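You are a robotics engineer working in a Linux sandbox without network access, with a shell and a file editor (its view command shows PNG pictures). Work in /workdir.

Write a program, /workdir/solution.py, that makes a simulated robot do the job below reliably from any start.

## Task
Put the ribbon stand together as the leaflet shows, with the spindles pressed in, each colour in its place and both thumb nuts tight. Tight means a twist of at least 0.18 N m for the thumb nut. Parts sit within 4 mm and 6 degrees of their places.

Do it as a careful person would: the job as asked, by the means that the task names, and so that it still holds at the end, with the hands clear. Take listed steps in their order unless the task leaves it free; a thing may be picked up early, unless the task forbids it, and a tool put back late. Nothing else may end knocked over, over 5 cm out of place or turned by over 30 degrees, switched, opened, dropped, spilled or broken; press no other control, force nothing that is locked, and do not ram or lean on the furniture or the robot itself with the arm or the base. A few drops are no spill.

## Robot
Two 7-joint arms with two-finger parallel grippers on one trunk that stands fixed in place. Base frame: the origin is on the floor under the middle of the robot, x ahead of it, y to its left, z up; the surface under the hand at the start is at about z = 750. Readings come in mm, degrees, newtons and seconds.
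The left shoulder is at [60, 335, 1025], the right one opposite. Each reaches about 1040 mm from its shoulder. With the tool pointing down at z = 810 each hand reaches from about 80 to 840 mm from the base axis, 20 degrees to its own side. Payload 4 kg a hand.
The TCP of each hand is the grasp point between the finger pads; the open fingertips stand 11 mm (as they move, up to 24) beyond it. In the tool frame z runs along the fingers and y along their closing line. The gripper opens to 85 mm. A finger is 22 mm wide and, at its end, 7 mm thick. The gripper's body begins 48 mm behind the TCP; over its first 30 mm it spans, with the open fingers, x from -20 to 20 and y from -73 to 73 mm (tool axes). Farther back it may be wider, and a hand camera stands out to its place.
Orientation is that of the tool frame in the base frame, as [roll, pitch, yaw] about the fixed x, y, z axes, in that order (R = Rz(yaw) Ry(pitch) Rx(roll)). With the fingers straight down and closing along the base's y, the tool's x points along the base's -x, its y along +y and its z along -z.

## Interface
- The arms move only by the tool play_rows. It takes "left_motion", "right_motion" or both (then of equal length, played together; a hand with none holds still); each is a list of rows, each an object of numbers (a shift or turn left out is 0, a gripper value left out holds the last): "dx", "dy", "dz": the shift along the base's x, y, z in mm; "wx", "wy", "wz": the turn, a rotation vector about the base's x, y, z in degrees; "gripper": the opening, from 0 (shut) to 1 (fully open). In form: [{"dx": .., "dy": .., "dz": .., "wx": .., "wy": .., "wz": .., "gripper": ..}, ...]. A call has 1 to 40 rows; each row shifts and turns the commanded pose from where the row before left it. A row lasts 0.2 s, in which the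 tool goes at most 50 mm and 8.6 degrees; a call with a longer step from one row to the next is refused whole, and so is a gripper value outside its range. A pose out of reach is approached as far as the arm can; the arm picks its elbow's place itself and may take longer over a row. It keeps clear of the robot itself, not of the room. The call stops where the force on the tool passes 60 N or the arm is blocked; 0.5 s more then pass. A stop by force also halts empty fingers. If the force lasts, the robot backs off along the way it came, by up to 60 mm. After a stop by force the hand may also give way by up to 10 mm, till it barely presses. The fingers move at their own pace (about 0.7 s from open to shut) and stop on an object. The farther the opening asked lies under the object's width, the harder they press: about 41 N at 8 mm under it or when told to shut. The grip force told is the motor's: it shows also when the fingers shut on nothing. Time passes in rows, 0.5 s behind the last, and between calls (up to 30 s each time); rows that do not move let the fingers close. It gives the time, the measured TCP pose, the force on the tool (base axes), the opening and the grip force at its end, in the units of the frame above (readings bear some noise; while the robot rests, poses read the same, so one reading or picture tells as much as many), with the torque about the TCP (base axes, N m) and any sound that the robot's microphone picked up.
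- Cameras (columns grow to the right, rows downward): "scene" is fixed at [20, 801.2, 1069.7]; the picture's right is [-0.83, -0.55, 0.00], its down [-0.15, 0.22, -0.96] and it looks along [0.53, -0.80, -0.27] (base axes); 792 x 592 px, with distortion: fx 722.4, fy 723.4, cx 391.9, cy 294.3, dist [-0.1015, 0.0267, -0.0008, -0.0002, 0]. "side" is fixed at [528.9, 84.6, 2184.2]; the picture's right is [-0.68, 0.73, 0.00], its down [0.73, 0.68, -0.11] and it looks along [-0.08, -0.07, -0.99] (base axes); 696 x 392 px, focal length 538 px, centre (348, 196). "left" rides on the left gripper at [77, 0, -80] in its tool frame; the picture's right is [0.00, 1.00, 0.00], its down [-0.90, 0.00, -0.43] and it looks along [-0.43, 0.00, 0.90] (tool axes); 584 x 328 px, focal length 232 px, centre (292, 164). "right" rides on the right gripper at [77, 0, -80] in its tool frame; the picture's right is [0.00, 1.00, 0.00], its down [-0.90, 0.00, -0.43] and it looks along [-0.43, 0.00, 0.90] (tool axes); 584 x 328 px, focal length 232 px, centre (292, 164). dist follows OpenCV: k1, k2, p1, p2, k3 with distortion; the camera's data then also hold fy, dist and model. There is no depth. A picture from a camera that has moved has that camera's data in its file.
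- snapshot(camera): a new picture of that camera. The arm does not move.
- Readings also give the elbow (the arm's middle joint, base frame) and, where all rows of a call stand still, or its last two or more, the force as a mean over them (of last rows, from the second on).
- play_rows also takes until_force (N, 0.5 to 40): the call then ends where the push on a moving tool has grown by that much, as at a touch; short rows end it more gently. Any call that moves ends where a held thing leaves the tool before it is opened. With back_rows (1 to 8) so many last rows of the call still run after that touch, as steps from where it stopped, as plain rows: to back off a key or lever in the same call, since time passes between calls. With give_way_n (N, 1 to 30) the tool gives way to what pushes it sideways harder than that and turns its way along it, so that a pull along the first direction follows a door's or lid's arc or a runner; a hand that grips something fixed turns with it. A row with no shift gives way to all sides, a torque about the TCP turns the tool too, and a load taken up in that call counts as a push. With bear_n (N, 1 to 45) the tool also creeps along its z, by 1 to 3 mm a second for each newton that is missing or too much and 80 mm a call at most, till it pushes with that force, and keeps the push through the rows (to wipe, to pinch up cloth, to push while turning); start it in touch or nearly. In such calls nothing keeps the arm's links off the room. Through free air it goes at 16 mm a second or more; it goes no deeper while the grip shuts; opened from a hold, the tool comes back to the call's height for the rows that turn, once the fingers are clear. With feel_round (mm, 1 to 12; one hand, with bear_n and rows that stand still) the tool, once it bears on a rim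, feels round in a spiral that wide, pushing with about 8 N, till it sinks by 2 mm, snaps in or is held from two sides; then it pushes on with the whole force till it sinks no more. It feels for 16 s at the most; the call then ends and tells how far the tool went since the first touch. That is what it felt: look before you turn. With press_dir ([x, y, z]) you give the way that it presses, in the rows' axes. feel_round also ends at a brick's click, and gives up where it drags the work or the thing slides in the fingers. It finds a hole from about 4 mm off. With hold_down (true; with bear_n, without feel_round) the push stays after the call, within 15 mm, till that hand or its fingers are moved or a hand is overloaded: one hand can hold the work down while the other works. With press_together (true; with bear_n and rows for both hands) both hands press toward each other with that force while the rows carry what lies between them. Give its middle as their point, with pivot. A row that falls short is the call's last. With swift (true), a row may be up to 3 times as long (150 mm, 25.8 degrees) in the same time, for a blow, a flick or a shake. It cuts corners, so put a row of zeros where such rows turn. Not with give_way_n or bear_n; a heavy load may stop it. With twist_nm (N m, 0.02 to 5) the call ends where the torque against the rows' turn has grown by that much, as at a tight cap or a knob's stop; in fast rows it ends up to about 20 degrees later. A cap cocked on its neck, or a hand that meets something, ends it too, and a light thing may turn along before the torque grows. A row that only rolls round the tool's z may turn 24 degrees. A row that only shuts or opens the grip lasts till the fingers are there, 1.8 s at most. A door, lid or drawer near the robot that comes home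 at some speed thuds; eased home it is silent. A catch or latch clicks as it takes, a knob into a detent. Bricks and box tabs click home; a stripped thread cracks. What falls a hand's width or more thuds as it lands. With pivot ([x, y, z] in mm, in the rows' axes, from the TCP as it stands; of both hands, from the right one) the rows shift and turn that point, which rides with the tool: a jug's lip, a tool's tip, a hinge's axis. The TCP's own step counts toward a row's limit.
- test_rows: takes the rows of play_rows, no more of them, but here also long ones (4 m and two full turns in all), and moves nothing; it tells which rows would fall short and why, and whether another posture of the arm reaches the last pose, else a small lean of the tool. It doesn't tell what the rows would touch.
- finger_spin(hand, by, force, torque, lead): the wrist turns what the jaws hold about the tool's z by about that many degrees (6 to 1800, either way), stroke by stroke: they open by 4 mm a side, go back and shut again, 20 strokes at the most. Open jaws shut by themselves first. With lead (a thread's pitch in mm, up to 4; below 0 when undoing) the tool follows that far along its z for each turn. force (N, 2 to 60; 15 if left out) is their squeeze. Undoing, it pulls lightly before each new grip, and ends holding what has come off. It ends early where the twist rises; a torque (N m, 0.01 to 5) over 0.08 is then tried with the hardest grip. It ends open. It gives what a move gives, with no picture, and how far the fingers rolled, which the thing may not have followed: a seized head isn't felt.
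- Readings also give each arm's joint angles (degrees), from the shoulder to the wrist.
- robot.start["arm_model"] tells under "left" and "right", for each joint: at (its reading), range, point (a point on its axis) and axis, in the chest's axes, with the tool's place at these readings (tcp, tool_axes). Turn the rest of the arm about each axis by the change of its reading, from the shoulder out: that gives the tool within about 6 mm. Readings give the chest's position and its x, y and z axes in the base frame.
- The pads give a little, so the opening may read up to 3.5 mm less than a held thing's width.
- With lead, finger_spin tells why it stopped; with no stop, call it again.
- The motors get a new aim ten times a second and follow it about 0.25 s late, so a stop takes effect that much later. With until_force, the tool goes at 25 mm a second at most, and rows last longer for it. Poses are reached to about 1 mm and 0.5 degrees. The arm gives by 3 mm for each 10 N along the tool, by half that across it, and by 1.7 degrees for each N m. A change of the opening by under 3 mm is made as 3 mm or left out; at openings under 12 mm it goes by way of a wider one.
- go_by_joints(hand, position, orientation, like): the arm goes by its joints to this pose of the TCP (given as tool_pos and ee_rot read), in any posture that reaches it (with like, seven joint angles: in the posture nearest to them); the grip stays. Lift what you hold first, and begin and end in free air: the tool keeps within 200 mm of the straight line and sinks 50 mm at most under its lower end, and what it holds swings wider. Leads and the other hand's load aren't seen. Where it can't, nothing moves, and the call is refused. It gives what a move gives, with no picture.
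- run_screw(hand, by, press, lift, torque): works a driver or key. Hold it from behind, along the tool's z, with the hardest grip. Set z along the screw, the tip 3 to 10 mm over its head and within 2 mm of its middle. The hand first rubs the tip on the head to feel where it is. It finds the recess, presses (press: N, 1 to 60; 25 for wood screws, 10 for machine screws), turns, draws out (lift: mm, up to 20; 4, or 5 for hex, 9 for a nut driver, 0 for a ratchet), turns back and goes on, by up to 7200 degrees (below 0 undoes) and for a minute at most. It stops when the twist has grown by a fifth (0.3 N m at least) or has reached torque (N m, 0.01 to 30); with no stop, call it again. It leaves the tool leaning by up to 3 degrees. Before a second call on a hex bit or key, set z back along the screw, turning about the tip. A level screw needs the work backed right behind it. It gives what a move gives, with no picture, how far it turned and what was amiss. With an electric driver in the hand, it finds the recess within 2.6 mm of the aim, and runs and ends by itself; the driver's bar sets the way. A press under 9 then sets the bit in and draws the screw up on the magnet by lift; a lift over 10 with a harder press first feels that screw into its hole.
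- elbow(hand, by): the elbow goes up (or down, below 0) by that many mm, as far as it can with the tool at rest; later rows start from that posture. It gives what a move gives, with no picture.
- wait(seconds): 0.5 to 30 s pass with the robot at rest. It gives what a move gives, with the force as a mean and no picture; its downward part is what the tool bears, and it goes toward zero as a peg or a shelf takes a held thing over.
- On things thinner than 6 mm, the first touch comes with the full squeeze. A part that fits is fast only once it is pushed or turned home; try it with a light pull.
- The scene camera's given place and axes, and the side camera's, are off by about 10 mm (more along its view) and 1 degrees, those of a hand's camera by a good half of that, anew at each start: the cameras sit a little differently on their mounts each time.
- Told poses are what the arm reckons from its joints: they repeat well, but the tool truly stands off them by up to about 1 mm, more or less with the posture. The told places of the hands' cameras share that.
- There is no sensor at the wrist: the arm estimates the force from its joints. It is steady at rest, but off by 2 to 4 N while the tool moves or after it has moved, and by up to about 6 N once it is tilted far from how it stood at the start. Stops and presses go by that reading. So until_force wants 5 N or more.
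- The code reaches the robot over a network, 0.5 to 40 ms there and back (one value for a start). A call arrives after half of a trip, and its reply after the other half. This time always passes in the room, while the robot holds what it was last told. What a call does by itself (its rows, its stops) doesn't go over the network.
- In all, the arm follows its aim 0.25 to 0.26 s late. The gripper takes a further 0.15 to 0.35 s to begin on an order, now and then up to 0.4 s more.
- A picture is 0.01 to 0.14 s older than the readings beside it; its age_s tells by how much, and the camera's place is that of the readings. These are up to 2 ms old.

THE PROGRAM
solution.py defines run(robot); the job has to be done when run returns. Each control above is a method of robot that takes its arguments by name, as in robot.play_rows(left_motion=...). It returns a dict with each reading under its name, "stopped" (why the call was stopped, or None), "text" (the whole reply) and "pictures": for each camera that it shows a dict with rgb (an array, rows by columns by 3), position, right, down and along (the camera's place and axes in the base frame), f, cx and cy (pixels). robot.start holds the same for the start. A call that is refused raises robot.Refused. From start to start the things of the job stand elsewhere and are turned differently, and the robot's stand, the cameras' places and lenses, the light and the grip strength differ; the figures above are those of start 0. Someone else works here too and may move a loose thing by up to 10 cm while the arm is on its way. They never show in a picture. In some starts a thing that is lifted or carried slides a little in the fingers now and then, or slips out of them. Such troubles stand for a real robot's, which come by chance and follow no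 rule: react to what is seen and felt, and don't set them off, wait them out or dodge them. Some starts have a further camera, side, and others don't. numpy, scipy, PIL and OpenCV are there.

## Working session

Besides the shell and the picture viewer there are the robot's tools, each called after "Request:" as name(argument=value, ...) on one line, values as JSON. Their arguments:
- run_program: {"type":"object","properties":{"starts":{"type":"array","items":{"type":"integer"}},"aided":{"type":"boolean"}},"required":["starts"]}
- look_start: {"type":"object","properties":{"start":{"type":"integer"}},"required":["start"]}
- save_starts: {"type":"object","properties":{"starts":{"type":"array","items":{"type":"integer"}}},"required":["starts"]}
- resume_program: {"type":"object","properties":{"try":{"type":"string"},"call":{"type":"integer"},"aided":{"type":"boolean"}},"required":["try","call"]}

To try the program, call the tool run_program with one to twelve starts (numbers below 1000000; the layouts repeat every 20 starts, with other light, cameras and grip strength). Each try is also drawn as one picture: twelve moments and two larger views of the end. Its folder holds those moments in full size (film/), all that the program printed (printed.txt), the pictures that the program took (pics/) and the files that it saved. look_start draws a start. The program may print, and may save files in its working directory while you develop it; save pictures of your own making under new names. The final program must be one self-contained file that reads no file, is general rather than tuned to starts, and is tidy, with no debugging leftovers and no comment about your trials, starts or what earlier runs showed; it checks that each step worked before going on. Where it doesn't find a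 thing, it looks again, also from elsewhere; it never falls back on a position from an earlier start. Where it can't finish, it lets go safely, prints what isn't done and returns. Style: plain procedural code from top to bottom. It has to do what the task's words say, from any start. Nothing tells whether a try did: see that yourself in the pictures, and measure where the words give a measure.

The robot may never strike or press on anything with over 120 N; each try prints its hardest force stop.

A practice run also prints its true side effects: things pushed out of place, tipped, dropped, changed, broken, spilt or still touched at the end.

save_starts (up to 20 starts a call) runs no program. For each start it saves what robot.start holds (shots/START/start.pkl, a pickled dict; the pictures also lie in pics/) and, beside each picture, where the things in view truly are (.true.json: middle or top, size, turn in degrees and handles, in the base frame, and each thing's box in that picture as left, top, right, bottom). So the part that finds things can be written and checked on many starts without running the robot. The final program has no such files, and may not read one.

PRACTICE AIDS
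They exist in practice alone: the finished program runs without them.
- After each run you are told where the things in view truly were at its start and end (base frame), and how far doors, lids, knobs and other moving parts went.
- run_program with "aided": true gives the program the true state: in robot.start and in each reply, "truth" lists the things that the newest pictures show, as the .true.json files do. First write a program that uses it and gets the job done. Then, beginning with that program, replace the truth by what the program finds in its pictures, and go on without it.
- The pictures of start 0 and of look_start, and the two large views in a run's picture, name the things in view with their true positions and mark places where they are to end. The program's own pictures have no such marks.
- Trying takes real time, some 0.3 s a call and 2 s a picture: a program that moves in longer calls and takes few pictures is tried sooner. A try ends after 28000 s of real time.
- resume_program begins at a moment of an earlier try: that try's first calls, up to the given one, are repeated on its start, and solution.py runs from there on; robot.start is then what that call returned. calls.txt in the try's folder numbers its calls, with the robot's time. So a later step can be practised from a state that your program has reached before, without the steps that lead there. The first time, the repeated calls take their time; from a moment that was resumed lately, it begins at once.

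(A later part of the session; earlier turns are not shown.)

```bash
cd /workdir && cat src/d_move.py src/e_plan.py
```

```text
# ---------------------------------------------------------------- moving

SHOULDERS = dict(left=np.array([60., 335., 1025.]), right=np.array([60., -335., 1025.]))
CLEAR = TABLE + STUD_TOP + 12


def pose_of(position, axes, near_yaw):
    yaw, roll, pitch = Rotation.from_matrix(axes @ np.diag([1., -1., -1.])).as_euler('ZXY', degrees=True)
    return np.r_[position, near_yaw + wrapped(yaw - near_yaw), -pitch, roll]


def measured(hand):
    axes = Rotation.from_euler('xyz', state['reading'][hand + '_ee_rot'], degrees=True).as_matrix()
    return pose_of(state['reading'][hand + '_tool_pos'], axes, state['aim'][hand][3])


def opening(hand):
    return state['reading'][hand + '_opening']


def azimuth(hand, point):
    return heading(point[:3] - SHOULDERS[hand])


def wrist(hand, pose):
    """Where the wrist is, from the shoulder."""
    return pose[:3] - 309.5 * tool_axes(pose)[:, 2] - SHOULDERS[hand]


def reaches(hand, pose):
    turn = 125 if pose[4] > 12 else 182
    return 270 < np.linalg.norm(wrist(hand, pose)) < 720 and abs(pose[3] - azimuth(hand, pose)) < turn


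def within_reach(hand, pose):
    """The pose, shifted level toward or away from the shoulder as far as the arm needs."""
    x, y, z = wrist(hand, pose)
    distance = np.clip(math.hypot(x, y), 310, math.sqrt(705 ** 2 - z ** 2))
    return pose + np.array([x, y, 0, 0, 0, 0]) * (distance / math.hypot(x, y) - 1)


def raised(pose, by):
    return pose + [0, 0, by, 0, 0, 0]


def at_least(pose, z):
    return raised(pose, max(0, z - pose[2]))


def holds(hand, thing):
    return -5 < opening(hand) - GRIPS[thing['kind']][0] < 3


def play(hand, rows, **options):
    """Plays rows with one hand and keeps track of what it holds and hears. Returns why it was stopped, if it was."""
    for i in range(0, len(rows), 40):
        state['reading'] = state['robot'].play_rows(**{hand + '_motion': rows[i:i + 40]}, **options)
        state['snaps'] += 'snap' in str(state['reading'].get('heard'))
        if state['reading']['stopped']:
            break
    for thing in things.values():
        if thing['state'] == 'held' and thing['hand'] == hand:
            pose, (offset, axes) = measured(hand), thing['grip']
            thing['at'], thing['axes'] = pose[:3] + tool_axes(pose) @ offset, tool_axes(pose) @ axes
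            thing['state'] = 'held' if holds(hand, thing) else 'lost'
    return state['reading']['stopped']


def move(hand, poses, step=40, width=None, rest=1, trim=.4, **options):
    """Moves along straight lines through the poses, resting at each. Returns whether the hand got there.

    The next move makes up for the share trim of what the hand ends off its aim."""
    rows, last = [], state['aim'][hand]
    for pose in poses:
        count = math.ceil(max(np.linalg.norm((pose - last)[:3]) / step, np.linalg.norm((pose - last)[3:]) / 8))
        path = np.linspace(last, pose, count + 1)
        for a, b in zip(path, path[1:]):
            turn = Rotation.from_matrix(tool_axes(b) @ tool_axes(a).T).as_rotvec(degrees=True)
            rows.append(dict(zip(('dx', 'dy', 'dz', 'wx', 'wy', 'wz'), np.r_[(b - a)[:3], turn].tolist())))
        rows, last = rows + [{} for _ in range(rest if count else 0)], pose
    rows = rows or [{}]
    if width is not None:
        rows[0]['gripper'] = min(1, width / 85)
    stopped = play(hand, rows, **options)
    state['aim'][hand] = last
    error = measured(hand) - last
    arrived = not stopped and np.abs(error).max() < 3.5
    state['aim'][hand] = last + error * (trim if arrived else 1)
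    return arrived


def set_fingers(hand, width):
    play(hand, [{'gripper': min(1, width / 85)}])


def bear(hand, force, turns=(0,) * 10, **options):
    """Presses straight down with a force, and meanwhile makes these small turns about the vertical."""
    play(hand, [{'wz': turn} for turn in turns], bear_n=force, press_dir=[0, 0, -1], **options)
    state['aim'][hand] = measured(hand)


def plain_posture(hand, pose):
    """Goes by the joints to a high pose, so that the elbow ends up on top and no joint is near its end."""
    orientation = Rotation.from_matrix(tool_axes(pose)).as_euler('xyz', degrees=True)
    try:
        state['reading'] = state['robot'].go_by_joints(hand=hand, position=pose[:3].tolist(), orientation=orientation.tolist(),
                                                       like=[0, 25, 0, 75, 0, 70, 0])
    except state['robot'].Refused:
        move(hand, [pose])
        return
    state['aim'][hand] = pose
    state['aim'][hand] = measured(hand)


def clear_height(pose):
    """The height at which a hand that is turned as in this pose, and its load, clear everything."""
    tool = tool_axes(pose)
    loads = [dict(t, at=tool @ t['grip'][0], axes=tool @ t['grip'][1]) for t in things.values() if t['state'] == 'held']
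    return CLEAR - min([-28] + [bottom_and_top(load)[0] for load in loads])


def travel(hand, goal, width=None):
    """Goes to a pose at a height that clears everything, after the other hand has made room. Returns whether it got there."""
    if state['working'] not in (None, hand):
        park(state['working'])
    state['working'] = hand
    height = max(clear_height(state['aim'][hand]), clear_height(goal))
    for attempt in range(3):
        if attempt == 2:
            move(hand, [at_least(state['aim'][hand], height + 70)])
            plain_posture(hand, np.r_[SHOULDERS[hand][:2] + [450, 0], height + 70, 0, 0, 0])
        if state['aim'][hand][2] < height - 3 and np.abs(state['aim'][hand] - goal).max() > 8:
            move(hand, [at_least(state['aim'][hand], height)], step=25)
        start, end = state['aim'][hand], at_least(goal, state['aim'][hand][2] if attempt == 1 else height)
        middle = within_reach(hand, (start + end) / 2)
        detour = [middle] if np.linalg.norm(middle - (start + end) / 2) > 25 else []
        if move(hand, detour + [end, goal], width=width, rest=2):
            return True
    return False


def park(hand):
    """Draws a hand back to its own side."""
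    side = 1 if hand == 'left' else -1
    travel(hand, np.array([400, side * 430, CLEAR + 45, side * 45, 0, 0.]))
    state['working'] = None


def look(hand):
    picture = state['robot'].snapshot(camera=hand)['pictures'][hand]
    return make_view(hand, picture, measured(hand), opening(hand))


def viewpoint(hand, point, height, yaw, lean):
    """The pose at this height from which the camera sees the point just ahead of the fingers."""
    pose = np.array([0, 0, height, yaw, lean, 0.])
    offset, axes = state['mount'][hand]
    eye, ray = tool_axes(pose) @ offset, tool_axes(pose) @ axes @ [0, -.14, 1]
    pose[:2] = (point - eye - ray * (point[2] - height - eye[2]) / ray[2])[:2]
    return within_reach(hand, pose)


def look_round(hand, point, angles, height=940):
    """Pictures of a point from several sides, given as pairs of yaw and lean."""
    views = []
    for yaw, lean in angles:
        travel(hand, viewpoint(hand, point, height, yaw, lean), width=85)
        views.append(look(hand))
    return views


# ---------------------------------------------------------------- choosing a grip

# Each kind's width, the height at which it is gripped, how far that lies from the fingertips, and by how much the
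# grip may be shifted along its length.
GRIPS = dict(spindle=(12, 79, 12, (0, -15, 15, -30, 27)), guide=(8, 34, 5, (-41, 41)), bar=(28, 9, 5, (0, -55, 55)), nut=(26, 11.3, 6, (0,)),
             **{colour: (56, height - 5, 8, (0,)) for colour, height in SPOOL_HEIGHTS.items()})
# The height on the stand at which each kind's foot first meets what it goes on or into.
ENTRIES = dict(spindle=BASE_TOP, guide=34, bar=STUD_TOP, nut=STUD_TOP, **dict.fromkeys(SPOOL_HEIGHTS, SPINDLE_FOOT + 119))
WIDE_ROOM, NARROW_ROOM = 16, 8
LEAST_LEAN, MOST_LEAN = -37, 66


@functools.cache
def gripper_points(widths):
    """Points all over the gripper at these openings, in the tool's axes."""
    points = []
    for outline, x0, x1 in gripper_parts(widths[0])[:6] + gripper_parts(widths[1]):
        corners = np.array([(0, y, z) for y, z in outline], float)
        rim = np.vstack([corners, polyline(corners, 7)[:, :3]])
        points += [rim + [x, 0, 0] for x in np.linspace(x0, x1, 2 + (x1 - x0) // 8)]
        points += [rim * scale + corners.mean(0) * (1 - scale) + [x, 0, 0] for x in (x0, x1) for scale in (.7, .4, .1)]
    return np.vstack(points)


def pillars(thing):
    """What a thing puts in the way from above: for each of its parts the middle of its top, level axes, half sides and rounding."""
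    form, at, axes = SHAPES[thing['kind']], thing['at'], thing['axes']
    if is_upright(thing) or is_long(thing):
        return ([(at + axes @ [x, y, top], axes[:2, :2], (hx, hy), 0) for x, y, hx, hy, _, top in form['boxes']]
                + [(at + axes @ [x, y, top], np.eye(2), (0, 0), radius) for x, y, radius, _, top in form['rods']])
    return [(at + axes[:, 2] * z + UP * radius * math.hypot(*axes[:2, 2]), np.eye(2), (0, 0), radius)
            for _, _, radius, foot, top in form['rods'] for z in np.linspace(foot, top, 2 + int(top - foot) // 8)]


def lifts_needed(points, obstacles, margins):
    """How far the points would have to rise to stand above the pillars, made wider by each of the margins."""
    lifts, points = np.zeros(len(margins)), points[points[:, 2].argsort()]
    for top, axes, half, radius in obstacles:
        low = points[:np.searchsorted(points[:, 2], top[2] + 2)]
        distance = np.hypot(*np.maximum(0, np.abs((low - top)[:, :2] @ axes) - half).T) - radius
        if distance.min(initial=1000) < max(margins):
            lifts = np.maximum(lifts, [top[2] + 2 - low[distance < margin, 2].min(initial=1000) for margin in margins])
    return lifts


def grip_pose(thing, offset, yaw, lean):
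    """The pose in which the hand grips the thing, such that it has this lean once the thing is upright."""
    width, height, inset, _ = GRIPS[thing['kind']]
    height = max(height, 2.5 + inset * math.cos(math.radians(lean)) + 11 * math.sin(math.radians(lean)))
    if thing['kind'] == 'guide':  # The finger links, 47 mm up, have to pass between two spools.
        offset += 47 * math.tan(math.radians(lean))
    ahead, _, up = thing['axes'][:, 2] @ about_z(yaw)
    point = [0, offset * np.sign(about_z(yaw)[:, 0] @ thing['axes'][:, 1]), height] if is_long(thing) else [0, 0, height + offset]
    pose = np.array([0, 0, 0, yaw, lean - heading((up, ahead)), 0.])
    pose[:3] = thing['at'] + thing['axes'] @ point - tool_axes(pose)[:, 2] * (fingertip(width) - inset)
    return pose


def long_axis(thing):
    return thing['axes'][:, 1 if is_long(thing) else 2]


def square_yaw(thing, yaw):
    """The yaw nearest to this one at which the fingers close squarely on the thing."""
    if is_upright(thing) and not is_long(thing):
        return yaw
    return yaw + wrapped(2 * (heading(long_axis(thing)) - yaw)) / 2


def grip_options(hand, thing, offset, lean, room, slack):
    """The reachable poses in which the hand can hold the thing, each with its cost and how far it has to stay above."""
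    width = GRIPS[thing['kind']][0]
    points = gripper_points((width, width + room))
    near = [pillar for other in known_things() + state['cups'] if other['name'] != thing['name'] for pillar in pillars(other)
            if np.linalg.norm((pillar[0] - thing['at'])[:2]) - max(pillar[2]) < 140 + pillar[0][2] - TABLE + 2 * abs(lean)]
    ahead, floor = azimuth(hand, thing['at']), bottom_and_top(thing)[0]
    options = []
    for yaw in sorted({round(square_yaw(thing, ahead + turn), 3) for turn in range(-120, 121, 8)}):
        pose = grip_pose(thing, offset, yaw, lean)
        high = raised(pose, CLEAR - floor)
        if LEAST_LEAN < pose[4] < MOST_LEAN and reaches(hand, pose) and reaches(hand, high):
            body = points @ tool_axes(pose).T + pose[:3]
            lifts = np.maximum(max(0, floor + .5 - body[:, 2].min()), lifts_needed(body, near, (1.2, 4.5, 9)))
            if lifts[0] <= slack:
                strain = max(0, np.linalg.norm(wrist(hand, high)) - 690) / 15 + ((yaw - ahead) / 100) ** 2 + abs(pose[4]) / 12
                crowding = min(3, lifts[1] - lifts[0]) + min(3, lifts[2] - lifts[1]) / 2
                failures = sum(max(0, 1 - np.linalg.norm((p - pose) * [1, 1, .5, 1.5, 1.5, 0]) / 45) for h, p in thing['failures'] if h == hand)
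                options.append((strain + crowding + lifts[0] / 10 + 4 * failures, pose, max(lifts[0], min(slack, lifts[1]))))
    return options


def seated(thing):
    """The thing as it will sit on the stand."""
    stand = things['stand']
    return dict(thing, at=stand['at'] + stand['axes'] @ thing['seat'], axes=stand['axes'])


def seat_options(hand, thing, offset, lean):
    """The poses in which the hand can let go of the thing on its seat, or as little above it as the fingers need."""
    drop = min(55, max(0, ENTRIES[thing['kind']] - thing['seat'][2] - 8)) if thing['kind'] != 'spindle' else 0
    usable = 0 <= lean <= (MOST_LEAN if thing['kind'] == 'spindle' else 34)
    return grip_options(hand, seated(thing), offset, lean, NARROW_ROOM, drop) if usable else []


def free_options(hand, thing, offset, lean, room):
    """The poses in which the hand can take the thing where it is. A tilted one may be held nearer to the fingertips."""
    return grip_options(hand, thing, offset, lean, room, 0 if is_upright(thing) else GRIPS[thing['kind']][2] - 3.5)


def ways_to_take(thing):
    """All ways in which a hand can take the thing, the plainest first."""
    leans, ways = [0, 8, 15, 24, 34], []
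    if not is_upright(thing):
        leans = [lean + side * tilt_of(thing) for lean in (-34, -24, -12, 0, 12, 24, 36, 50) for side in (1, -1)]
    for lean, room, offset, hand in itertools.product(leans, (WIDE_ROOM, NARROW_ROOM), GRIPS[thing['kind']][3], HANDS):
        extra = abs(offset) / (50 if is_long(thing) else 15) + 3 * (room == NARROW_ROOM)
        ways += [dict(hand=hand, offset=offset, lean=lean, room=room, take=raised(pose, rise), rise=rise, cost=cost + extra)
                 for cost, pose, rise in free_options(hand, thing, offset, lean, room)]
    return sorted(ways, key=lambda way: way['cost'])


def choose_grip(thing, ways, goal=None):
    """The best plan to take the thing in one of these ways to a goal on the table, or else to its seat. None if there is none."""
    best, leaves = None, {}
    for way in ways:
        if best and way['cost'] > best['cost']:
            break
        hand, offset, lean = grip = way['hand'], way['offset'], way['lean']
        if grip not in leaves:
            leaves[grip] = free_options(hand, goal, offset, lean, WIDE_ROOM) if goal else seat_options(hand, thing, offset, lean)
        for cost, leave, drop in leaves[grip]:
            cost += way['cost'] + abs(way['take'][3] - leave[3]) / 150
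            if not best or cost < best['cost']:
                best = dict(way, goal=goal, leave=leave, drop=drop, cost=cost)
    return best


def choose_detour(thing, ways):
    """A plan that lays the thing on a bare place of the table from which it can be brought to its seat, or None."""
    lying = thing['kind'] == 'spindle' and not is_upright(thing)
    places = sorted(bare_places(state['survey']), key=lambda place: np.linalg.norm(place - thing['at']))
    for place, turn in itertools.product(places, (90, -90, 135, -135) if lying else (90,)):
        goal = dict(thing, at=place, axes=about_z(turn) @ tipped(93 * lying), failures=[])
        goal['at'] = place + (place - middle_of(goal)) * [1, 1, 0] + (TABLE - bottom_and_top(goal)[0]) * UP
        plan = choose_grip(thing, ways, goal)
        onward = plan and choose_grip(goal, ways_to_take(goal))
        if onward and onward['cost'] < 16:
            return plan
    return None


def choose_strokes(nut):
    """The hand, the lean and the range of yaws that best turn a nut: upright if an arm reaches it so."""
    for lean in (0, 20, 28, 34):
        ranges = []
        for hand in HANDS:
            yaws = azimuth(hand, nut['at']) + np.arange(-75, 76, 5)
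            yaws = [yaw for yaw in yaws if reaches(hand, raised(grip_pose(nut, 0, yaw, lean), 10))]
            if len(yaws) > (20 if lean < 34 else 4):
                ranges.append((np.linalg.norm(wrist(hand, grip_pose(nut, 0, np.mean(yaws), lean))), hand, max(yaws), min(yaws)))
        if ranges:
            return lean, *min(ranges)[1:]
    return None
```

```bash
cd /workdir && cat src/f_job.py
```

```text
# ---------------------------------------------------------------- the job

def list_parts():
    """Enters the stand and, in the leaflet's order, each part with its seat on the stand."""
    seats = [(f'spindle {i + 1}', 'spindle', (SPINDLE_X, y, SPINDLE_FOOT)) for i, y in enumerate(SPINDLE_YS)]
    for level, (stack, y) in itertools.product(range(4), zip(STACKS, SPINDLE_YS)):
        below = sum(SPOOL_HEIGHTS[colour] for colour in stack[:level])
        seats += [(colour, colour, (SPINDLE_X, y, COLLAR_TOP + below)) for colour in stack[level:level + 1]]
    seats += [('guide', 'guide', (GUIDE_X, 0, BASE_TOP)), ('bar', 'bar', (SPINDLE_X, 0, POST_TOP))]
    seats += [(f'nut {i + 1}', 'nut', (SPINDLE_X, y, STUD_TOP - 4)) for i, y in enumerate(POST_YS)]
    things.clear()
    things['stand'] = dict(name='stand', kind='stand', state='lost')
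    for name, kind, seat in seats:
        things[name] = dict(name=name, kind=kind, seat=np.array(seat, float), state='lost', failures=[], turned=0,
                            fast=kind not in ('spindle', 'nut'))
    return list(things.values())[1:]


def take_readings(robot):
    """Notes where the hands and their cameras are at the start."""
    state.update(robot=robot, reading=robot.start, working=None)
    for hand in HANDS:
        arm = robot.start['arm_model'][hand]
        state['aim'][hand] = np.array([0, 0, 0, math.copysign(180, arm['at'][6] * arm['axis'][6][2]), 0, 0])
        pose = state['aim'][hand] = measured(hand)
        picture, tool = robot.start['pictures'][hand], tool_axes(pose)
        axes = Rotation.from_matrix(np.array([picture['right'], picture['down'], picture['along']]).T).as_matrix()
        state['mount'][hand] = (picture['position'] - pose[:3]) @ tool, tool.T @ axes


def survey():
    """Looks over the table, calibrates both hand cameras on the spools, and finds the stand and the parts."""
    views, spools, regions = {}, {}, {}
    for hand, y in zip(HANDS, (320, -200)):
        plain_posture(hand, np.array([540, y, 1020, 0, 25, 0.]))
        views[hand] = [look(hand)]
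        find_spools(views[hand], WORKSPACE, spools)
    places = np.array([spool['at'] for spool in spools.values()]).reshape(-1, 3)
    for hand, side in zip(HANDS, (1, -1)):
        own = places[side * (places[:, 1] - places[:, 1].mean()) > 0] if len(places) > 5 else []
        if not len(own):
            return False
        middle, state['working'] = np.median(own, 0), None
        views[hand] += look_round(hand, middle + [20, 0, 20], [(-65, 25), (0, 0), (65, 25)], 930)
        if calibrate(hand, views[hand]) > .6:
            views[hand] = look_round(hand, middle + [20, 0, 20], [(75, 10), (30, 25), (-30, 0), (-75, 20)], 930)
            if calibrate(hand, views[hand]) > 1:
                return False
        views[hand] += look_round(hand, middle + [120, 0, 40], [(40, 30), (-40, 30)], 945)
        regions[hand] = (middle[0] - 120, middle[0] + 220, middle[1] - 190, middle[1] + 190)
    park('left')
    state['survey'], spools = views['left'] + views['right'], {}
    for name in ('stand', 'bar'):
        spot(things[name], state['survey'], WORKSPACE)
    for hand in HANDS:
        find_spools(views[hand], regions[hand], spools)
    for colour, found in spools.items():
        note(things[colour], found)
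    for kind in ('guide', 'spindle', 'nut'):
        found = sorted((thing for hand in HANDS for thing in find(kind, views[hand], regions[hand])), key=lambda thing: -thing['quality'])
        for thing in (thing for thing in things.values() if thing['kind'] == kind):
            if found:
                note(thing, found[0])
                found = [other for other in found if np.linalg.norm(other['at'] - thing['at']) > 22]
    for thing in things.values():
        if thing['state'] == 'lost':
            search(thing)
    state['cups'] = [dict(thing, kind='cup', name='cup') for thing in known_things() if thing['kind'] == 'spindle']
    return things['stand']['state'] != 'lost'


def nearer_hand(point):
    return min(HANDS, key=lambda hand: np.linalg.norm(point - SHOULDERS[hand]))


def search(thing):
    """Looks for a thing from four sides: first about where it was last, then all over the table. Returns whether it is found."""
    others = [other['at'] for other in known_things()]
    x, y, _ = np.median(others, 0) if others else (500, 50, 0)
    places = [middle_of(thing)] if 'at' in thing else []
    places += [np.array([x + dx, y + dy, TRAY]) for dx in (60, -90) for dy in (300, -280, 0)]
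    thing['searches'] = thing.get('searches', 0) + 1
    spread = (45, 25, 60)[(thing['searches'] - 1) % 3]
    for place in places:
        hand, place, views = nearer_hand(place), np.r_[place[:2], TRAY + 10], []
        for turn, side in ((-spread, -90), (-spread, 90), (spread, 90), (spread, -90)):
            yaw = azimuth(hand, place) + turn
            views += look_round(hand, place + side * about_z(yaw)[:, 1], [(yaw, 15)], 950)
        region = around(place, 280 if is_long(thing) else 170)
        if spot(thing, views, region):
            return True
        for found in find_fallen(thing['kind'], views, region)[:1] if 'at' in thing else []:
            note(thing, found)
            return True
    return False


def take(thing, plan):
    """Picks a thing up, looking at it twice on the way down. Leaves it held, or else loose or lost."""
    hand, width, (yaw, lean) = plan['hand'], GRIPS[thing['kind']][0], plan['take'][3:5]
    middle, top, guard = middle_of(thing), bottom_and_top(thing)[1], {} if is_upright(thing) else {'until_force': 12}
    if not travel(hand, viewpoint(hand, middle, CLEAR + 35, yaw, np.clip(lean, 0, 34)), width=width + plan['room'] + 20):
        thing['failures'].append((hand, plan['take']))
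        return
    views = []
    for near in (False, True):
        views = [look(hand)] + views * (not is_upright(thing))
        if not spot(thing, views, around(middle, 260 if is_long(thing) else 160)):
            thing['failures'].append((hand, plan['take']))
            return
        pose = raised(grip_pose(thing, plan['offset'], square_yaw(thing, yaw), plan['lean']), plan['rise'])
        if np.abs(pose - plan['take']).max() > 6:
            return
        if near:
            move(hand, [at_least(pose, top + 36)], width=width + plan['room'])
            move(hand, [pose], step=5, until_force=8)
        else:
            move(hand, [at_least(pose, CLEAR + 30)], step=22, width=width + plan['room'])
            move(hand, [at_least(pose, top + 42)], step=22, **guard)
    short = measured(hand)[2] - pose[2]
    if 1.5 < short < 5:
        move(hand, [raised(state['aim'][hand], 1.5)])
    if short < 5 - plan['rise'] / 3 and np.abs(measured(hand) - pose)[[0, 1, 3]].max() < 3:
        set_fingers(hand, 0)
        if holds(hand, thing):
            now, axis = measured(hand), long_axis(thing)
            tool = tool_axes(now)
            centred = ((thing['at'] - now[:3]) @ tool) * [1, 0, 1]
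            squared = Rotation.align_vectors([axis - tool[:, 1] * (axis @ tool[:, 1])], [axis])[0].as_matrix() @ thing['axes']
            thing.update(state='held', hand=hand, grip=(centred, tool.T @ squared), origin=(dict(thing), pose), blocked=False)
            move(hand, [raised(pose, 22)], step=8)
            return
        set_fingers(hand, width + plan['room'])
    thing['failures'].append((hand, plan['take']))
    move(hand, [at_least(state['aim'][hand], CLEAR + 30)], step=20)


def pose_at(goal, near):
    """The pose, turned like the given one, in which the held thing is where the goal puts it."""
    (offset, axes), tool = goal['grip'], tool_axes(near)
    tool = Rotation.align_vectors([goal['axes'][:, 2]], [tool @ axes[:, 2]])[0].as_matrix() @ tool
    if is_long(goal):
        tool = about_z(wrapped(2 * (heading(goal['axes'][:, 0]) - heading(tool @ axes[:, 0]))) / 2) @ tool
    return pose_of(goal['at'] - tool @ offset, tool, near[3])


def set_down(thing, goal, near):
    """Lays the held thing down at a goal on the table. Leaves it loose, or else still held or lost."""
    hand, pose = thing['hand'], pose_at(dict(goal, grip=thing['grip']), near)
    if travel(hand, raised(pose, 50)) and thing['state'] == 'held':
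        lower(hand, pose, 7)
        set_fingers(hand, GRIPS[thing['kind']][0] + WIDE_ROOM)
        thing.update(at=goal['at'], axes=goal['axes'], state='loose')
        move(hand, [at_least(state['aim'][hand], CLEAR + 30)], step=20)


def toward_hand(guide, pose):
    """A shift of 1 mm along the seated guide, from its middle toward a hand in this pose."""
    along = things['stand']['axes'][:, 1]
    return np.r_[along * np.sign(along @ (pose[:3] - seated(guide)['at'])), 0, 0, 0]


def line_up(thing, plan, height):
    """Measures the held thing against the stand in one picture and brings it over its seat, its foot at this height.

    The guide is kept 4 mm short of the nearer channel's end. Returns the pose that seats it so, or None on a mishap."""
    hand = plan['hand']
    if thing['state'] != 'held':
        return None
    view = look(hand)
    if thing['kind'] != 'guide' or thing['blocked']:
        spot_in_hand(thing, view)
    if not spot_stand([view]):
        return None
    pose = pose_at(seated(thing), plan['leave'])
    if thing['kind'] == 'guide':
        pose -= 4 * toward_hand(thing, pose)
    above = raised(pose, height - thing['seat'][2])
    if np.abs(above - state['aim'][hand])[[0, 1, 3]].max() > 15:
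        return None
    move(hand, [at_least(above, state['aim'][hand][2]), at_least(above, min(above[2] + 25, state['aim'][hand][2]))], step=20)
    short = lower(hand, above, 9) if thing['state'] == 'held' else 0
    if short > 3 and is_long(thing):
        thing['blocked'] = True
    elif short > 3:  # It touches too early, so it has slid down in the fingers.
        slide = short + height - ENTRIES[thing['kind']]
        thing['grip'] = thing['grip'][0] - slide * tool_axes(above)[2], thing['grip'][1]
    return pose if thing['state'] == 'held' and np.abs(measured(hand) - above).max() < 3 else None


def lower(hand, pose, force):
    """Goes down to a pose, or till something stays in the way. Returns how far above the pose the hand ends."""
    for _ in range(3):
        before = measured(hand)[2]
        if move(hand, [pose], step=5, until_force=force) or abs(measured(hand)[2] - before) < 1.5 or measured(hand)[2] - pose[2] < 2:
            break
        stopped_at = measured(hand)[2]
        move(hand, [raised(state['aim'][hand], 3)])
        move(hand, [at_least(pose, stopped_at - 4)], step=2, until_force=force)
        if measured(hand)[2] > stopped_at - 1.5:
            break
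    return measured(hand)[2] - pose[2]


def press(hand):
    """Presses down ever harder till something snaps home. Returns whether it did."""
    snaps = state['snaps']
    for force in (26, 32, 38, 44):
        if state['snaps'] == snaps:
            bear(hand, force)
    return state['snaps'] > snaps


def insert(thing, plan, pose):
    """Lowers the held thing into its seat, feeling for the hole if it lands beside it. Returns whether it is in."""
    hand, kind, snaps = plan['hand'], thing['kind'], state['snaps']
    depth = ENTRIES[kind] - thing['seat'][2]
    goal = raised(pose, 5.5 if kind == 'guide' else plan['drop'] or -.5)
    entered = pose[2] + depth - min(10, max(2.2, depth * .35))
    lower(hand, goal, 7)
    if measured(hand)[2] > entered and thing['state'] == 'held':
        bear(hand, 20 if kind == 'spindle' else 9, feel_round=3 + (kind == 'spindle') + 3 * (plan['lean'] > 40))
        if kind != 'spindle' and goal[2] + 2 < measured(hand)[2] < entered:
            lower(hand, np.r_[state['aim'][hand][:2], goal[2], state['aim'][hand][3:]], 7)
    if kind == 'bar':
        entered = pose[2] + 5
        if measured(hand)[2] > entered and thing['state'] == 'held':  # One end is on its stud, the other has to find its own.
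            bear(hand, 7, turns=[.3] * 6 + [-.3] * 12 + [.3] * 6)
    is_in = measured(hand)[2] <= entered
    if kind == 'spindle' and thing['state'] == 'held' and (is_in or thing['blocked']):
        thing['fast'] = state['snaps'] > snaps or press(hand)
        is_in = is_in or thing['fast']
    if thing['state'] != 'held' or not is_in:
        thing['blocked'] = True
        return False
    if kind == 'guide':  # With the nearer end against its channel's end, the other one is over its own channel.
        move(hand, [at_least(state['aim'][hand], goal[2]) + 10 * toward_hand(thing, pose)], step=2, trim=0, until_force=9)
    return True


def place(thing, plan):
    """Carries the held thing to its seat and lets go of it there. Leaves it placed, or else still held or lost."""
    hand, entry = plan['hand'], ENTRIES[thing['kind']]
    options = seat_options(hand, thing, plan['offset'], plan['lean'])
    if not options:
        set_down(thing, *thing['origin'])
        return
    _, plan['leave'], plan['drop'] = min(options, key=lambda option: option[0] + abs(option[1][3] - plan['leave'][3]) / 150)
    pose = None
    if travel(hand, raised(pose_at(seated(thing), plan['leave']), CLEAR - TABLE - thing['seat'][2])):
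        for height in (entry + 12, entry + 4)[thing['kind'] in SPOOL_HEIGHTS:]:
            pose = line_up(thing, plan, height)
            if pose is None:
                break
    if pose is None:
        thing['failures'].append((hand, plan['leave']))
    elif insert(thing, plan, pose):
        set_fingers(hand, GRIPS[thing['kind']][0] + NARROW_ROOM)
        thing.update(seated(thing), state='placed')
    move(hand, [at_least(state['aim'][hand], CLEAR + 30)], step=20)


def fit_near_seat(thing, views):
    """A copy of the thing, moved from its seat onto the edges in the views. A long one may also have an end up."""
    trial = seated(thing)
    across, along, _ = trial['axes'].T
    if is_long(thing):
        fit([trial], views, [np.r_[along, 0, 0, 0] * 1.3, np.r_[UP, 0, 0, 0] * .8, np.r_[0, 0, 0, across] / 130], 14)
    trial['quality'], trial['seen'] = fit([trial], views, flat_moves(trial), 1)
    return trial


def seen_seated(thing, hand):
    """Looks, from more sides if need be, whether a thing sits on its seat. Leaves it placed, or else loose or lost."""
    (yaw, lean), views, trial = state['aim'][hand][3:5], [], None
    for yaw in yaw + np.array([0, 45, 90]) * math.copysign(1, azimuth(hand, thing['at']) - yaw):
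        thing.update(seated(thing), state='loose')
        point, side = thing['at'] + 20 * UP, about_z(yaw)[:, 1]
        if is_long(thing):  # Only a slanting view shows whether an end is up.
            point -= side * (side @ thing['axes'][:, 0]) * (1000 - thing['at'][2]) / 2
        view = look_round(hand, point, [(yaw, min(lean, 34))], CLEAR + 45)
        views += view * spot_stand(view)
        thing.update(seated(thing), state='lost')
        trial = fit_near_seat(thing, views)
        if looks_right(trial, views, expected=True) and np.linalg.norm(trial['at'] - thing['at']) < 4:
            thing['state'] = 'placed'
            return True
    if looks_right(trial, views, expected=True):
        note(thing, trial)
    return False


def note_turn(nut, angle):
    """Notes that a nut was turned down its stud by this angle, as far as the bar lets it."""
    nut['turned'] += angle
    nut['seat'][2] = max(POST_TOP + 12, nut['seat'][2] - angle / 360)
    nut.update(seated(nut))


def felt_twists(hand, stroke):
    """Makes a stroke step by step, and returns the torque against it at each step."""
    twists = []
    for pose in stroke:
        move(hand, [pose], rest=0, trim=0)
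        twists.append(state['reading'][hand + '_torque'][2])
    return twists


def turn_leaning(nut, hand, lean, first, last):
    """Screws a nut down with a leaning hand, stroke by stroke, till it twists back firmly. Returns whether it did."""
    yaws = np.linspace(first, last, math.ceil((first - last) / 7.5) + 1)
    stroke = [grip_pose(nut, 0, yaw, lean) for yaw in yaws]
    free, twists = np.mean(felt_twists(hand, stroke[1:])), []
    for _ in range(int(3600 / (first - last))):
        stroke = [grip_pose(nut, 0, yaw, lean) for yaw in yaws]
        move(hand, stroke[::-1], rest=0)
        set_fingers(hand, 0)
        if not holds(hand, nut):
            break
        if nut['turned'] > 1700:
            twists += felt_twists(hand, stroke[1:])
        else:
            move(hand, stroke[1:], rest=0, trim=0)
        if not holds(hand, nut):
            break
        set_fingers(hand, GRIPS['nut'][0] + 10)
        note_turn(nut, first - last)
        if nut['turned'] > 2500 and np.mean(twists[-24:]) - free > .17:
            return True
    return False


def spin_upright(nut, hand):
    """Screws a nut down with an upright hand till it has run down its stud and twists back. Returns whether it did."""
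    for _ in range(5):
        state['reading'] = state['robot'].finger_spin(hand=hand, by=900, torque=.25, lead=1, force=25)
        state['aim'][hand][3] = azimuth(hand, nut['at'])
        state['aim'][hand] = measured(hand)
        note_turn(nut, abs(state['reading']['fingers rolled']))
        if state['reading']['stopped']:
            break
    return 'twist' in str(state['reading']['stopped']) and nut['turned'] > 1700


def reach_for(thing, hand, yaw, lean):
    """Brings the open fingers round a thing that sits on the stand. Returns whether they got there."""
    travel(hand, at_least(raised(grip_pose(thing, 0, yaw, lean), 35), CLEAR + 28), width=GRIPS[thing['kind']][0] + WIDE_ROOM)
    if not spot_stand([look(hand)]):
        return False
    pose = grip_pose(thing, 0, yaw, lean)
    move(hand, [at_least(pose, bottom_and_top(thing)[1] + 28)])
    return lower(hand, pose, 8) < 3


def make_fast(thing):
    """Screws a nut that sits on its stud down tight, or presses a spindle home in its hole. Returns whether it is fast."""
    if thing['kind'] == 'nut':
        ways = choose_strokes(thing)
        if not ways:
            return False
        lean, hand, first, last = ways
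        fast = reach_for(thing, hand, first if lean else (first + last) / 2, lean)
        fast = fast and (turn_leaning(thing, hand, lean, first, last) if lean else spin_upright(thing, hand))
    else:
        ways = [(cost, hand, pose[3], lean) for hand in HANDS for lean in (0, 12, 24) for cost, pose, _ in seat_options(hand, thing, 0, lean)]
        if not ways:
            return False
        _, hand, yaw, lean = min(ways)
        fast = reach_for(thing, hand, yaw, lean)
        if fast:  # One that snapped home as it fell in makes no second sound, but bears the whole force.
            height = measured(hand)[2]
            set_fingers(hand, 0)
            fast = holds(hand, thing) and (press(hand) or measured(hand)[2] > height - 5)
    set_fingers(hand, GRIPS[thing['kind']][0] + WIDE_ROOM)
    move(hand, [at_least(state['aim'][hand], CLEAR + 40)], step=20)
    return fast


def move_aside(thing):
    """Lays a loose thing on a bare place of the table, if there is a way. Returns whether there was one."""
    plan = choose_detour(thing, ways_to_take(thing))
    if plan:
        take(thing, plan)
        if thing['state'] == 'held':
            set_down(thing, plan['goal'], plan['leave'])
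    return bool(plan)


def make_room(thing):
    """Deals with the nearest part that may be in the way of a thing: an alike one goes first, a spool is moved aside."""
    for other in sorted(known_things(), key=lambda other: np.linalg.norm((middle_of(other) - middle_of(thing))[:2])):
        if other is thing or other['state'] != 'loose' or np.linalg.norm((middle_of(other) - middle_of(thing))[:2]) > 140:
            continue
        if other['kind'] == thing['kind'] and ways_to_take(other):
            for key in ('at', 'axes', 'failures'):
                thing[key], other[key] = other[key], thing[key]
            return True
        if other['kind'] in SPOOL_HEIGHTS and move_aside(other):
            return True
    return False


def fit_part(thing):
    """Brings one part from wherever it is to its seat. Returns whether it is there."""
    plan = None
    for _ in range(16):
        if thing['state'] == 'lost':
            if not search(thing):
                return False
        elif thing['state'] == 'loose':
            plan = choose_grip(thing, ways_to_take(thing))
            if plan:
                take(thing, plan)
            elif not (move_aside(thing) or make_room(thing)):
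                thing['state'] = 'lost'
        if thing['state'] == 'held' and plan:
            place(thing, plan)
        elif any(other['state'] == 'held' for other in things.values()):
            return False
        off_seat = np.linalg.norm((thing['at'] - seated(thing)['at'])[:2])
        if thing['state'] != 'held' and off_seat < (5 if thing['state'] == 'loose' else 15) and seen_seated(thing, state['working']):
            return True
    return False


def let_go():
    """Sets down what is still held where it was taken, and draws the working hand back."""
    for thing in things.values():
        if thing['state'] == 'held':
            set_down(thing, *thing['origin'])
    if state['working']:
        park(state['working'])


def run(robot):
    parts = list_parts()
    take_readings(robot)
    try:
        for part in parts if survey() else []:
            if not fit_part(part):
                break
            part['fast'] = part['fast'] or make_fast(part) or make_fast(part)
    except robot.Refused as refusal:
        print('The robot refused a move:', refusal)
    let_go()
    undone = [part['name'] + (' (not fast)' if part['state'] == 'placed' else '') for part in parts
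              if part['state'] != 'placed' or not part['fast']]
    print('Not done: ' + ', '.join(undone) if undone else 'The ribbon stand is put together.')
```

```bash
cd /workdir && cat exp_mishap.py src/z_dev.py build.sh ov.sh sec.sh lg.sh off.py mont.py ed.py; ls runs
```

```text
# ---- experiment: let things fall or sit lower in the fingers, and go on as usual
_place = place
_todo = {}
def place(thing, plan):
    what = _todo.pop(thing['name'], None)
    hand, rng = plan['hand'], _todo['rng']
    if what == 'slide':
        s = rng.uniform(4, 22)
        set_down(thing, *thing['origin'])
        plan = dict(plan, offset=s, take=raised(plan['take'], s))
        take(thing, plan)
        if thing['state'] != 'held': return
        plan['offset'] = 0
        thing['grip'] = thing['grip'][0] + s * tool_axes(state['aim'][hand])[2], thing['grip'][1]
        _log('SLIDE', thing['name'], s)
    elif what:
        a = state['aim'][hand]
        goal = raised(pose_at(seated(thing), plan['leave']), CLEAR - TABLE - thing['seat'][2])
        if what == 'carry':
            top = np.r_[a[:2], goal[2], a[3:]]
            move(hand, [top, top + (goal - top) * rng.uniform(.1, .95)])
        else:
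            travel(hand, goal)
            move(hand, [raised(goal, -rng.uniform(0, 1) * (CLEAR - TABLE - ENTRIES[thing['kind']] - 12))], step=20)
        thing['state'] = 'lost'
        set_fingers(hand, GRIPS[thing['kind']][0] + 8)
        _log('DROP', thing['name'], what, thing['at'])
        move(hand, [at_least(state['aim'][hand], CLEAR + 30)], step=20)
        return
    _place(thing, plan)
def _run(robot):
    parts = list_parts(); take_readings(robot)
    rng = _todo['rng'] = np.random.default_rng(int(abs(robot.start['left_tool_pos'][0]) * 1000))
    _todo.update(zip(['spindle 1', 'spindle 2', 'spindle 3'], rng.permutation(['carry', 'carry', rng.choice(['slide', 'down'])])))
    _todo['white'] = 'carry'
    survey()
    for part in parts[:4]:
        if not fit_part(part): break
        part['fast'] = part['fast'] or make_fast(part) or make_fast(part)
    let_go()
    print([(p['name'], p['state'], bool(p['fast'])) for p in parts[:4]])


# ---- development logging (not part of the final program)
import pickle as _pickle, time as _time, traceback as _tb, copy as _copy
np.set_printoptions(precision=1, suppress=True, linewidth=200)
_L, _S = [], []
def _log(*a):
    _L.append(f"{state['reading']['clock']:7.1f} " + ' '.join(map(str, a)))
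def _wrap(name, before=None, after=None):
    f = globals()[name]
    def g(*a, **k):
        if before: before(*a, **k)
        r = f(*a, **k)
        if after: after(r, *a, **k)
        return r
    globals()[name] = g
def _extra():
    r = state['reading']
    return ' '.join(l for l in r['text'].split('\n') if not l.startswith(('clock', 'left_', 'right_', 'chest', 'left joints', 'right joints')))[:200]
def _moved(r, hand, poses, **k):
    rd = state['reading']
    _log('  move', hand[0], poses[-1], 'err', measured(hand) - poses[-1], 'F', rd[hand + '_ft_force'], 'o', opening(hand), 'el', np.round(rd[hand + '_joint angles']).astype(int), k.get('until_force', ''), _extra())
_wrap('move', after=_moved)
_wrap('plain_posture', after=lambda r, h, p: _moved(r, h, [p]))
_wrap('set_fingers', after=lambda r, h, w: _log('  fingers', h[0], w, '->', opening(h), 'Tz', state['reading'][h + '_torque'][2], _extra()))
_wrap('bear', after=lambda r, h, f, **k: _log('  bear', h[0], f, k, r, measured(h), _extra()))
def _truth(thing):
    key = {'stand': 'base', 'bar': 'top bar'}.get(thing['kind'], thing['kind'])
    ts = [t for t in state.get('truth') or [] if key in t['name']]
    if not ts or 'at' not in thing: return ''
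    h = {'stand': 137, 'spindle': 119, 'bar': 12, 'guide': 40}.get(thing['kind']) or SPOOL_HEIGHTS.get(thing['kind'], 14)
    c = thing['at'] + thing['axes'][:, 2] * h / 2
    t = min(ts, key=lambda t: np.linalg.norm(c - t['centre']))
    return f"vs truth {c - t['centre']} tilt {t.get('tilt')}"
def _look(hand):
    r = state['robot'].snapshot(camera=hand)
    p = r['pictures'][hand]
    state['truth'] = r.get('truth')
    _S.append(dict(p, cam=hand, truth=r.get('truth'), pose=measured(hand), opening=opening(hand), things=_copy.deepcopy(things), mount=dict(state['mount']), clock=state['reading']['clock'], tag=_tb.extract_stack()[-2].name))
    _log('  look', len(_S) - 1, hand[0], _S[-1]['tag'])
    return make_view(hand, p, measured(hand), opening(hand))
look = _look
_Q = [None]
_wrap('fit', after=lambda r, *a: _Q.__setitem__(0, f'q{r[0]:.2f} n{r[1]}'))
def _tilt(t): return round(math.degrees(math.acos(min(1, t['axes'][2, 2]))), 1)
_wrap('spot', after=lambda r, t, *a: _log(' spot', t['name'], r, t.get('at'), f"q{t.get('quality', 0):.2f}", _Q[0], _truth(t)))
_wrap('spot_stand', after=lambda r, v: _log(' stand', r, things['stand']['at'], round(heading(things['stand']['axes'][:, 0]), 2), _Q[0], _truth(things['stand'])))
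_G = [None]
_wrap('spot_in_hand', before=lambda t, v: _G.__setitem__(0, t['at']), after=lambda r, t, v: _log(' inhand', t['name'], r, 'shift', (t['at'] - _G[0]) @ tool_axes(v['pose']), 'tilt', _tilt(t), _Q[0], _truth(t)))
_wrap('calibrate', after=lambda r, h, v: _log(' calibrate', h, round(r, 2), state['mount'][h][0]))
_wrap('choose_grip', after=lambda r, t, *a: _log('PLAN', t['name'], r and dict(r, goal=r['goal'] and r['goal']['at'])))
_wrap('survey', after=lambda r: _log('SURVEY', r, [(t['name'], t['at'].round(), round(t['quality'], 2)) for t in things.values() if 'at' in t]))
_wrap('search', before=lambda t: _log('SEARCH', t['name']))
_wrap('take', after=lambda r, t, p: _log('TAKE', t['name'], t['state']))
_wrap('place', after=lambda r, t, p: _log('PLACE', t['name'], t['state'], t.get('fast', '')))
_wrap('seen_seated', after=lambda r, t, h: _log('SEATED', t['name'], r, t['state'], _Q[0], _truth(t)))
_wrap('spin_upright', after=lambda r, t, h: _log(' spin', r, measured(h), _extra()))
_wrap('felt_twists', after=lambda r, h, s: _log(' TWISTS', r, round(np.mean(r), 3), opening(h)))
_wrap('make_fast', after=lambda r, t: _log('FAST', t['name'], r))
_wrap('set_down', after=lambda r, t, *a: _log('SETDOWN', t['name'], t['state']))
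_wrap('make_room', after=lambda r, t: _log('ROOM', t['name'], r))
_wrap('find_fallen', after=lambda r, k, *a: _log(' fallen', k, [(t['at'].round(), round(tilt_of(t)), round(t['quality'], 2), t['seen'], _truth(t)) for t in r[:2]]))
_run = run
def run(robot):
    try:
        _run(robot)
    except BaseException:
        _L.append(_tb.format_exc()); print(_tb.format_exc()[-600:])
    open('log.txt', 'w').write('\n'.join(_L) + '\n')
    _pickle.dump(_S, open('shots.pkl', 'wb'))
    print('clock', state['reading']['clock'], 'pictures', len(_S))
#!/bin/bash
cd /workdir; cat src/[a-y]_*.py > core.py
if [ "$1" = dev ]; then cat core.py src/z_dev.py > solution.py; fi
if [ "$1" = final ]; then cp core.py solution.py; fi
#!/bin/bash
# overview of a log: only the capital lines and fallen finds
grep -nE "^ *[0-9.]+ ([A-Z]{3,}| fallen)|Traceback|Error" runs/$1/log.txt | grep -v SURVEY | sed -E "s/array|np.float64//g; s/'//g; s/ +/ /g; s/\[ /[/g; s/\. / /g; s/\.,/,/g; s/([0-9]\.[0-9])[0-9]+/\1/g; s/offset/off/; s/take: \(\[[^,]*,[^,]*,[^,]*, ([^,]*),([^,]*),[^)]*\)/take \1\2/; s/leave: \(\[[^,]*,[^,]*,[^,]*, ([^,]*),([^,]*),[^)]*\)/leave \1\2/; s/goal: None, //; s/(room|drop): [^,]*, //g" | cut -c1-${W:-170} | sed -n "${2:-1},${3:-999}p"
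#!/bin/bash
# sec.sh run 'from pattern' lines
n=$(grep -n "$2" runs/$1/log.txt | head -1 | cut -d: -f1); ./lg.sh runs/$1 $((n+${4:-0})) $((n+$3))
#!/bin/bash
# compact view of a log: lg.sh dir from to
sed -n "${2:-1},${3:-9999}p" $1/log.txt | sed -E 's/ el \[[^]]*\]//; s/stopped in row [0-9]+ \((left|right) hand\): /STOP /; s/the force on the tool changed.*/force/; s/array|np.float64//g; s/ +/ /g; s/\[ /[/g; s/\. / /g' | cut -c1-${W:-190}
import pickle,glob,time,numpy as np,cv2
from core import *
import core
from mont import mont
np.set_printoptions(precision=2,suppress=True,linewidth=170)
a=np.arcsin(.43); M0=np.array([[0,1,0],[-np.cos(a),0,-np.sin(a)],[-np.sin(a),0,np.cos(a)]]).T
def load(d):
    s=pickle.load(open(d+'/shots.pkl','rb'))
    for h in HANDS: state['mount'][h]=(np.array([77,0,-80.]),M0)
    things.clear()
    return s
def V(p): return make_view(p['cam'],p,p['pose'],p['opening'])
def truth(s):
    T={}
    for p in s:
        for t in p['truth'] or []: T[t['name'],tuple(t['centre'])]=t
    return list(T.values())
def draw(v,group,scale=2,blockers=None):
    im=cv2.resize(v['rgb'].clip(0,255).astype(np.uint8),None,fx=scale,fy=scale,interpolation=cv2.INTER_CUBIC)
    cs,_=cv2.findContours((cv2.resize(v['free'],None,fx=scale,fy=scale)>.5).astype(np.uint8),cv2.RETR_LIST,cv2.CHAIN_APPROX_SIMPLE); cv2.drawContours(im,cs,-1,(255,0,255),1)
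    for t in group:
        P,_=contour(t,v['eye']); k=visible(P,v,known_things(group))
        for q in project(v,P[k]): cv2.circle(im,tuple((((q+.5)*scale-.5)*16).round().astype(int)),12,(0,255,255),-1,cv2.LINE_AA,4)
    return im
def restore(p):
    import copy
    things.clear(); things.update(copy.deepcopy(p['things'])); state['mount'].update(p['mount'])
    return V(p)
def crop(v,group,point,half=45,scale=6,gamma=1,raw=None):
    c=project(v,point).round().astype(int)
    src=v['rgb'] if raw is None else raw.astype(np.float32)
    im=cv2.getRectSubPix((255*(src/255).clip(0,1)**gamma).astype(np.uint8),(2*half+1,2*half+1),tuple(map(float,c)))
    im=cv2.resize(im,None,fx=scale,fy=scale,interpolation=cv2.INTER_CUBIC)
    for t in group:
        P,_=contour(t,v['eye']); k=visible(P,v,known_things(group))
        for q in project(v,P[k])-c+half: cv2.circle(im,tuple((((q+.5)*scale-.5)*16).round().astype(int)),20,(255,0,0),-1,cv2.LINE_AA,4)
    return im
import cv2,numpy as np
def mont(ims,cols,path,scale=1.0,labels=None):
    out=[]
    for i,a in enumerate(ims):
        a=np.ascontiguousarray(a)
        if a.dtype!=np.uint8: a=np.clip(a,0,255).astype(np.uint8)
        if a.ndim==2: a=cv2.cvtColor(a,cv2.COLOR_GRAY2RGB)
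        if scale!=1: a=cv2.resize(a,None,fx=scale,fy=scale,interpolation=cv2.INTER_CUBIC if scale>1 else cv2.INTER_AREA)
        a=a.copy()
        t=str(labels[i]) if labels is not None else str(i)
        cv2.putText(a,t,(4,14),cv2.FONT_HERSHEY_SIMPLEX,0.45,(0,0,0),3); cv2.putText(a,t,(4,14),cv2.FONT_HERSHEY_SIMPLEX,0.45,(255,255,0),1)
        out.append(a)
    H=max(a.shape[0] for a in out); W=max(a.shape[1] for a in out)
    rows=(len(out)+cols-1)//cols
    M=np.zeros((rows*H,cols*W,3),np.uint8)
    for i,a in enumerate(out): M[i//cols*H:i//cols*H+a.shape[0],i%cols*W:i%cols*W+a.shape[1]]=a
    cv2.imwrite(path,M[...,::-1])
def sub(path, old, new):
    path='/workdir/src/'+path; s=open(path).read(); assert s.count(old)==1,(path,old[:60],s.count(old)); open(path,'w').write(s.replace(old,new))
def between(path, a, b, new):
    path='/workdir/src/'+path; s=open(path).read(); i=s.index(a); j=s.index(b,i) if b else len(s); open(path,'w').write(s[:i]+new+s[j:])
002_start0
003_start0
004_start0
005_start0
006_start0
007_start0
008_start0
009_start0
010_start0
011_start21
011_start23
011_start24
011_start26
011_start31
011_start32
011_start33
011_start38
012_start40
012_start41
012_start51
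013_start40
013_start41
013_start43
013_start44
013_start51
013_start52
014_start40
014_start41
014_start43
014_start44
014_start51
014_start52
015_start61
015_start62
015_start64
015_start65
015_start66
015_start67
015_start68
015_start69
015_start71
015_start72
015_start73
015_start76
016_start61
016_start62
016_start64
016_start67
016_start72
016_start73
017_start101
017_start103
017_start104
017_start110
017_start111
017_start112
017_start113
017_start114
017_start115
017_start117
017_start118
017_start119
018_start80
018_start81
018_start82
018_start83
018_start85
018_start87
018_start88
018_start91
018_start93
018_start94
018_start96
018_start99
019_start80
019_start82
019_start85
019_start87
019_start88
019_start93
019_start94
019_start99
```

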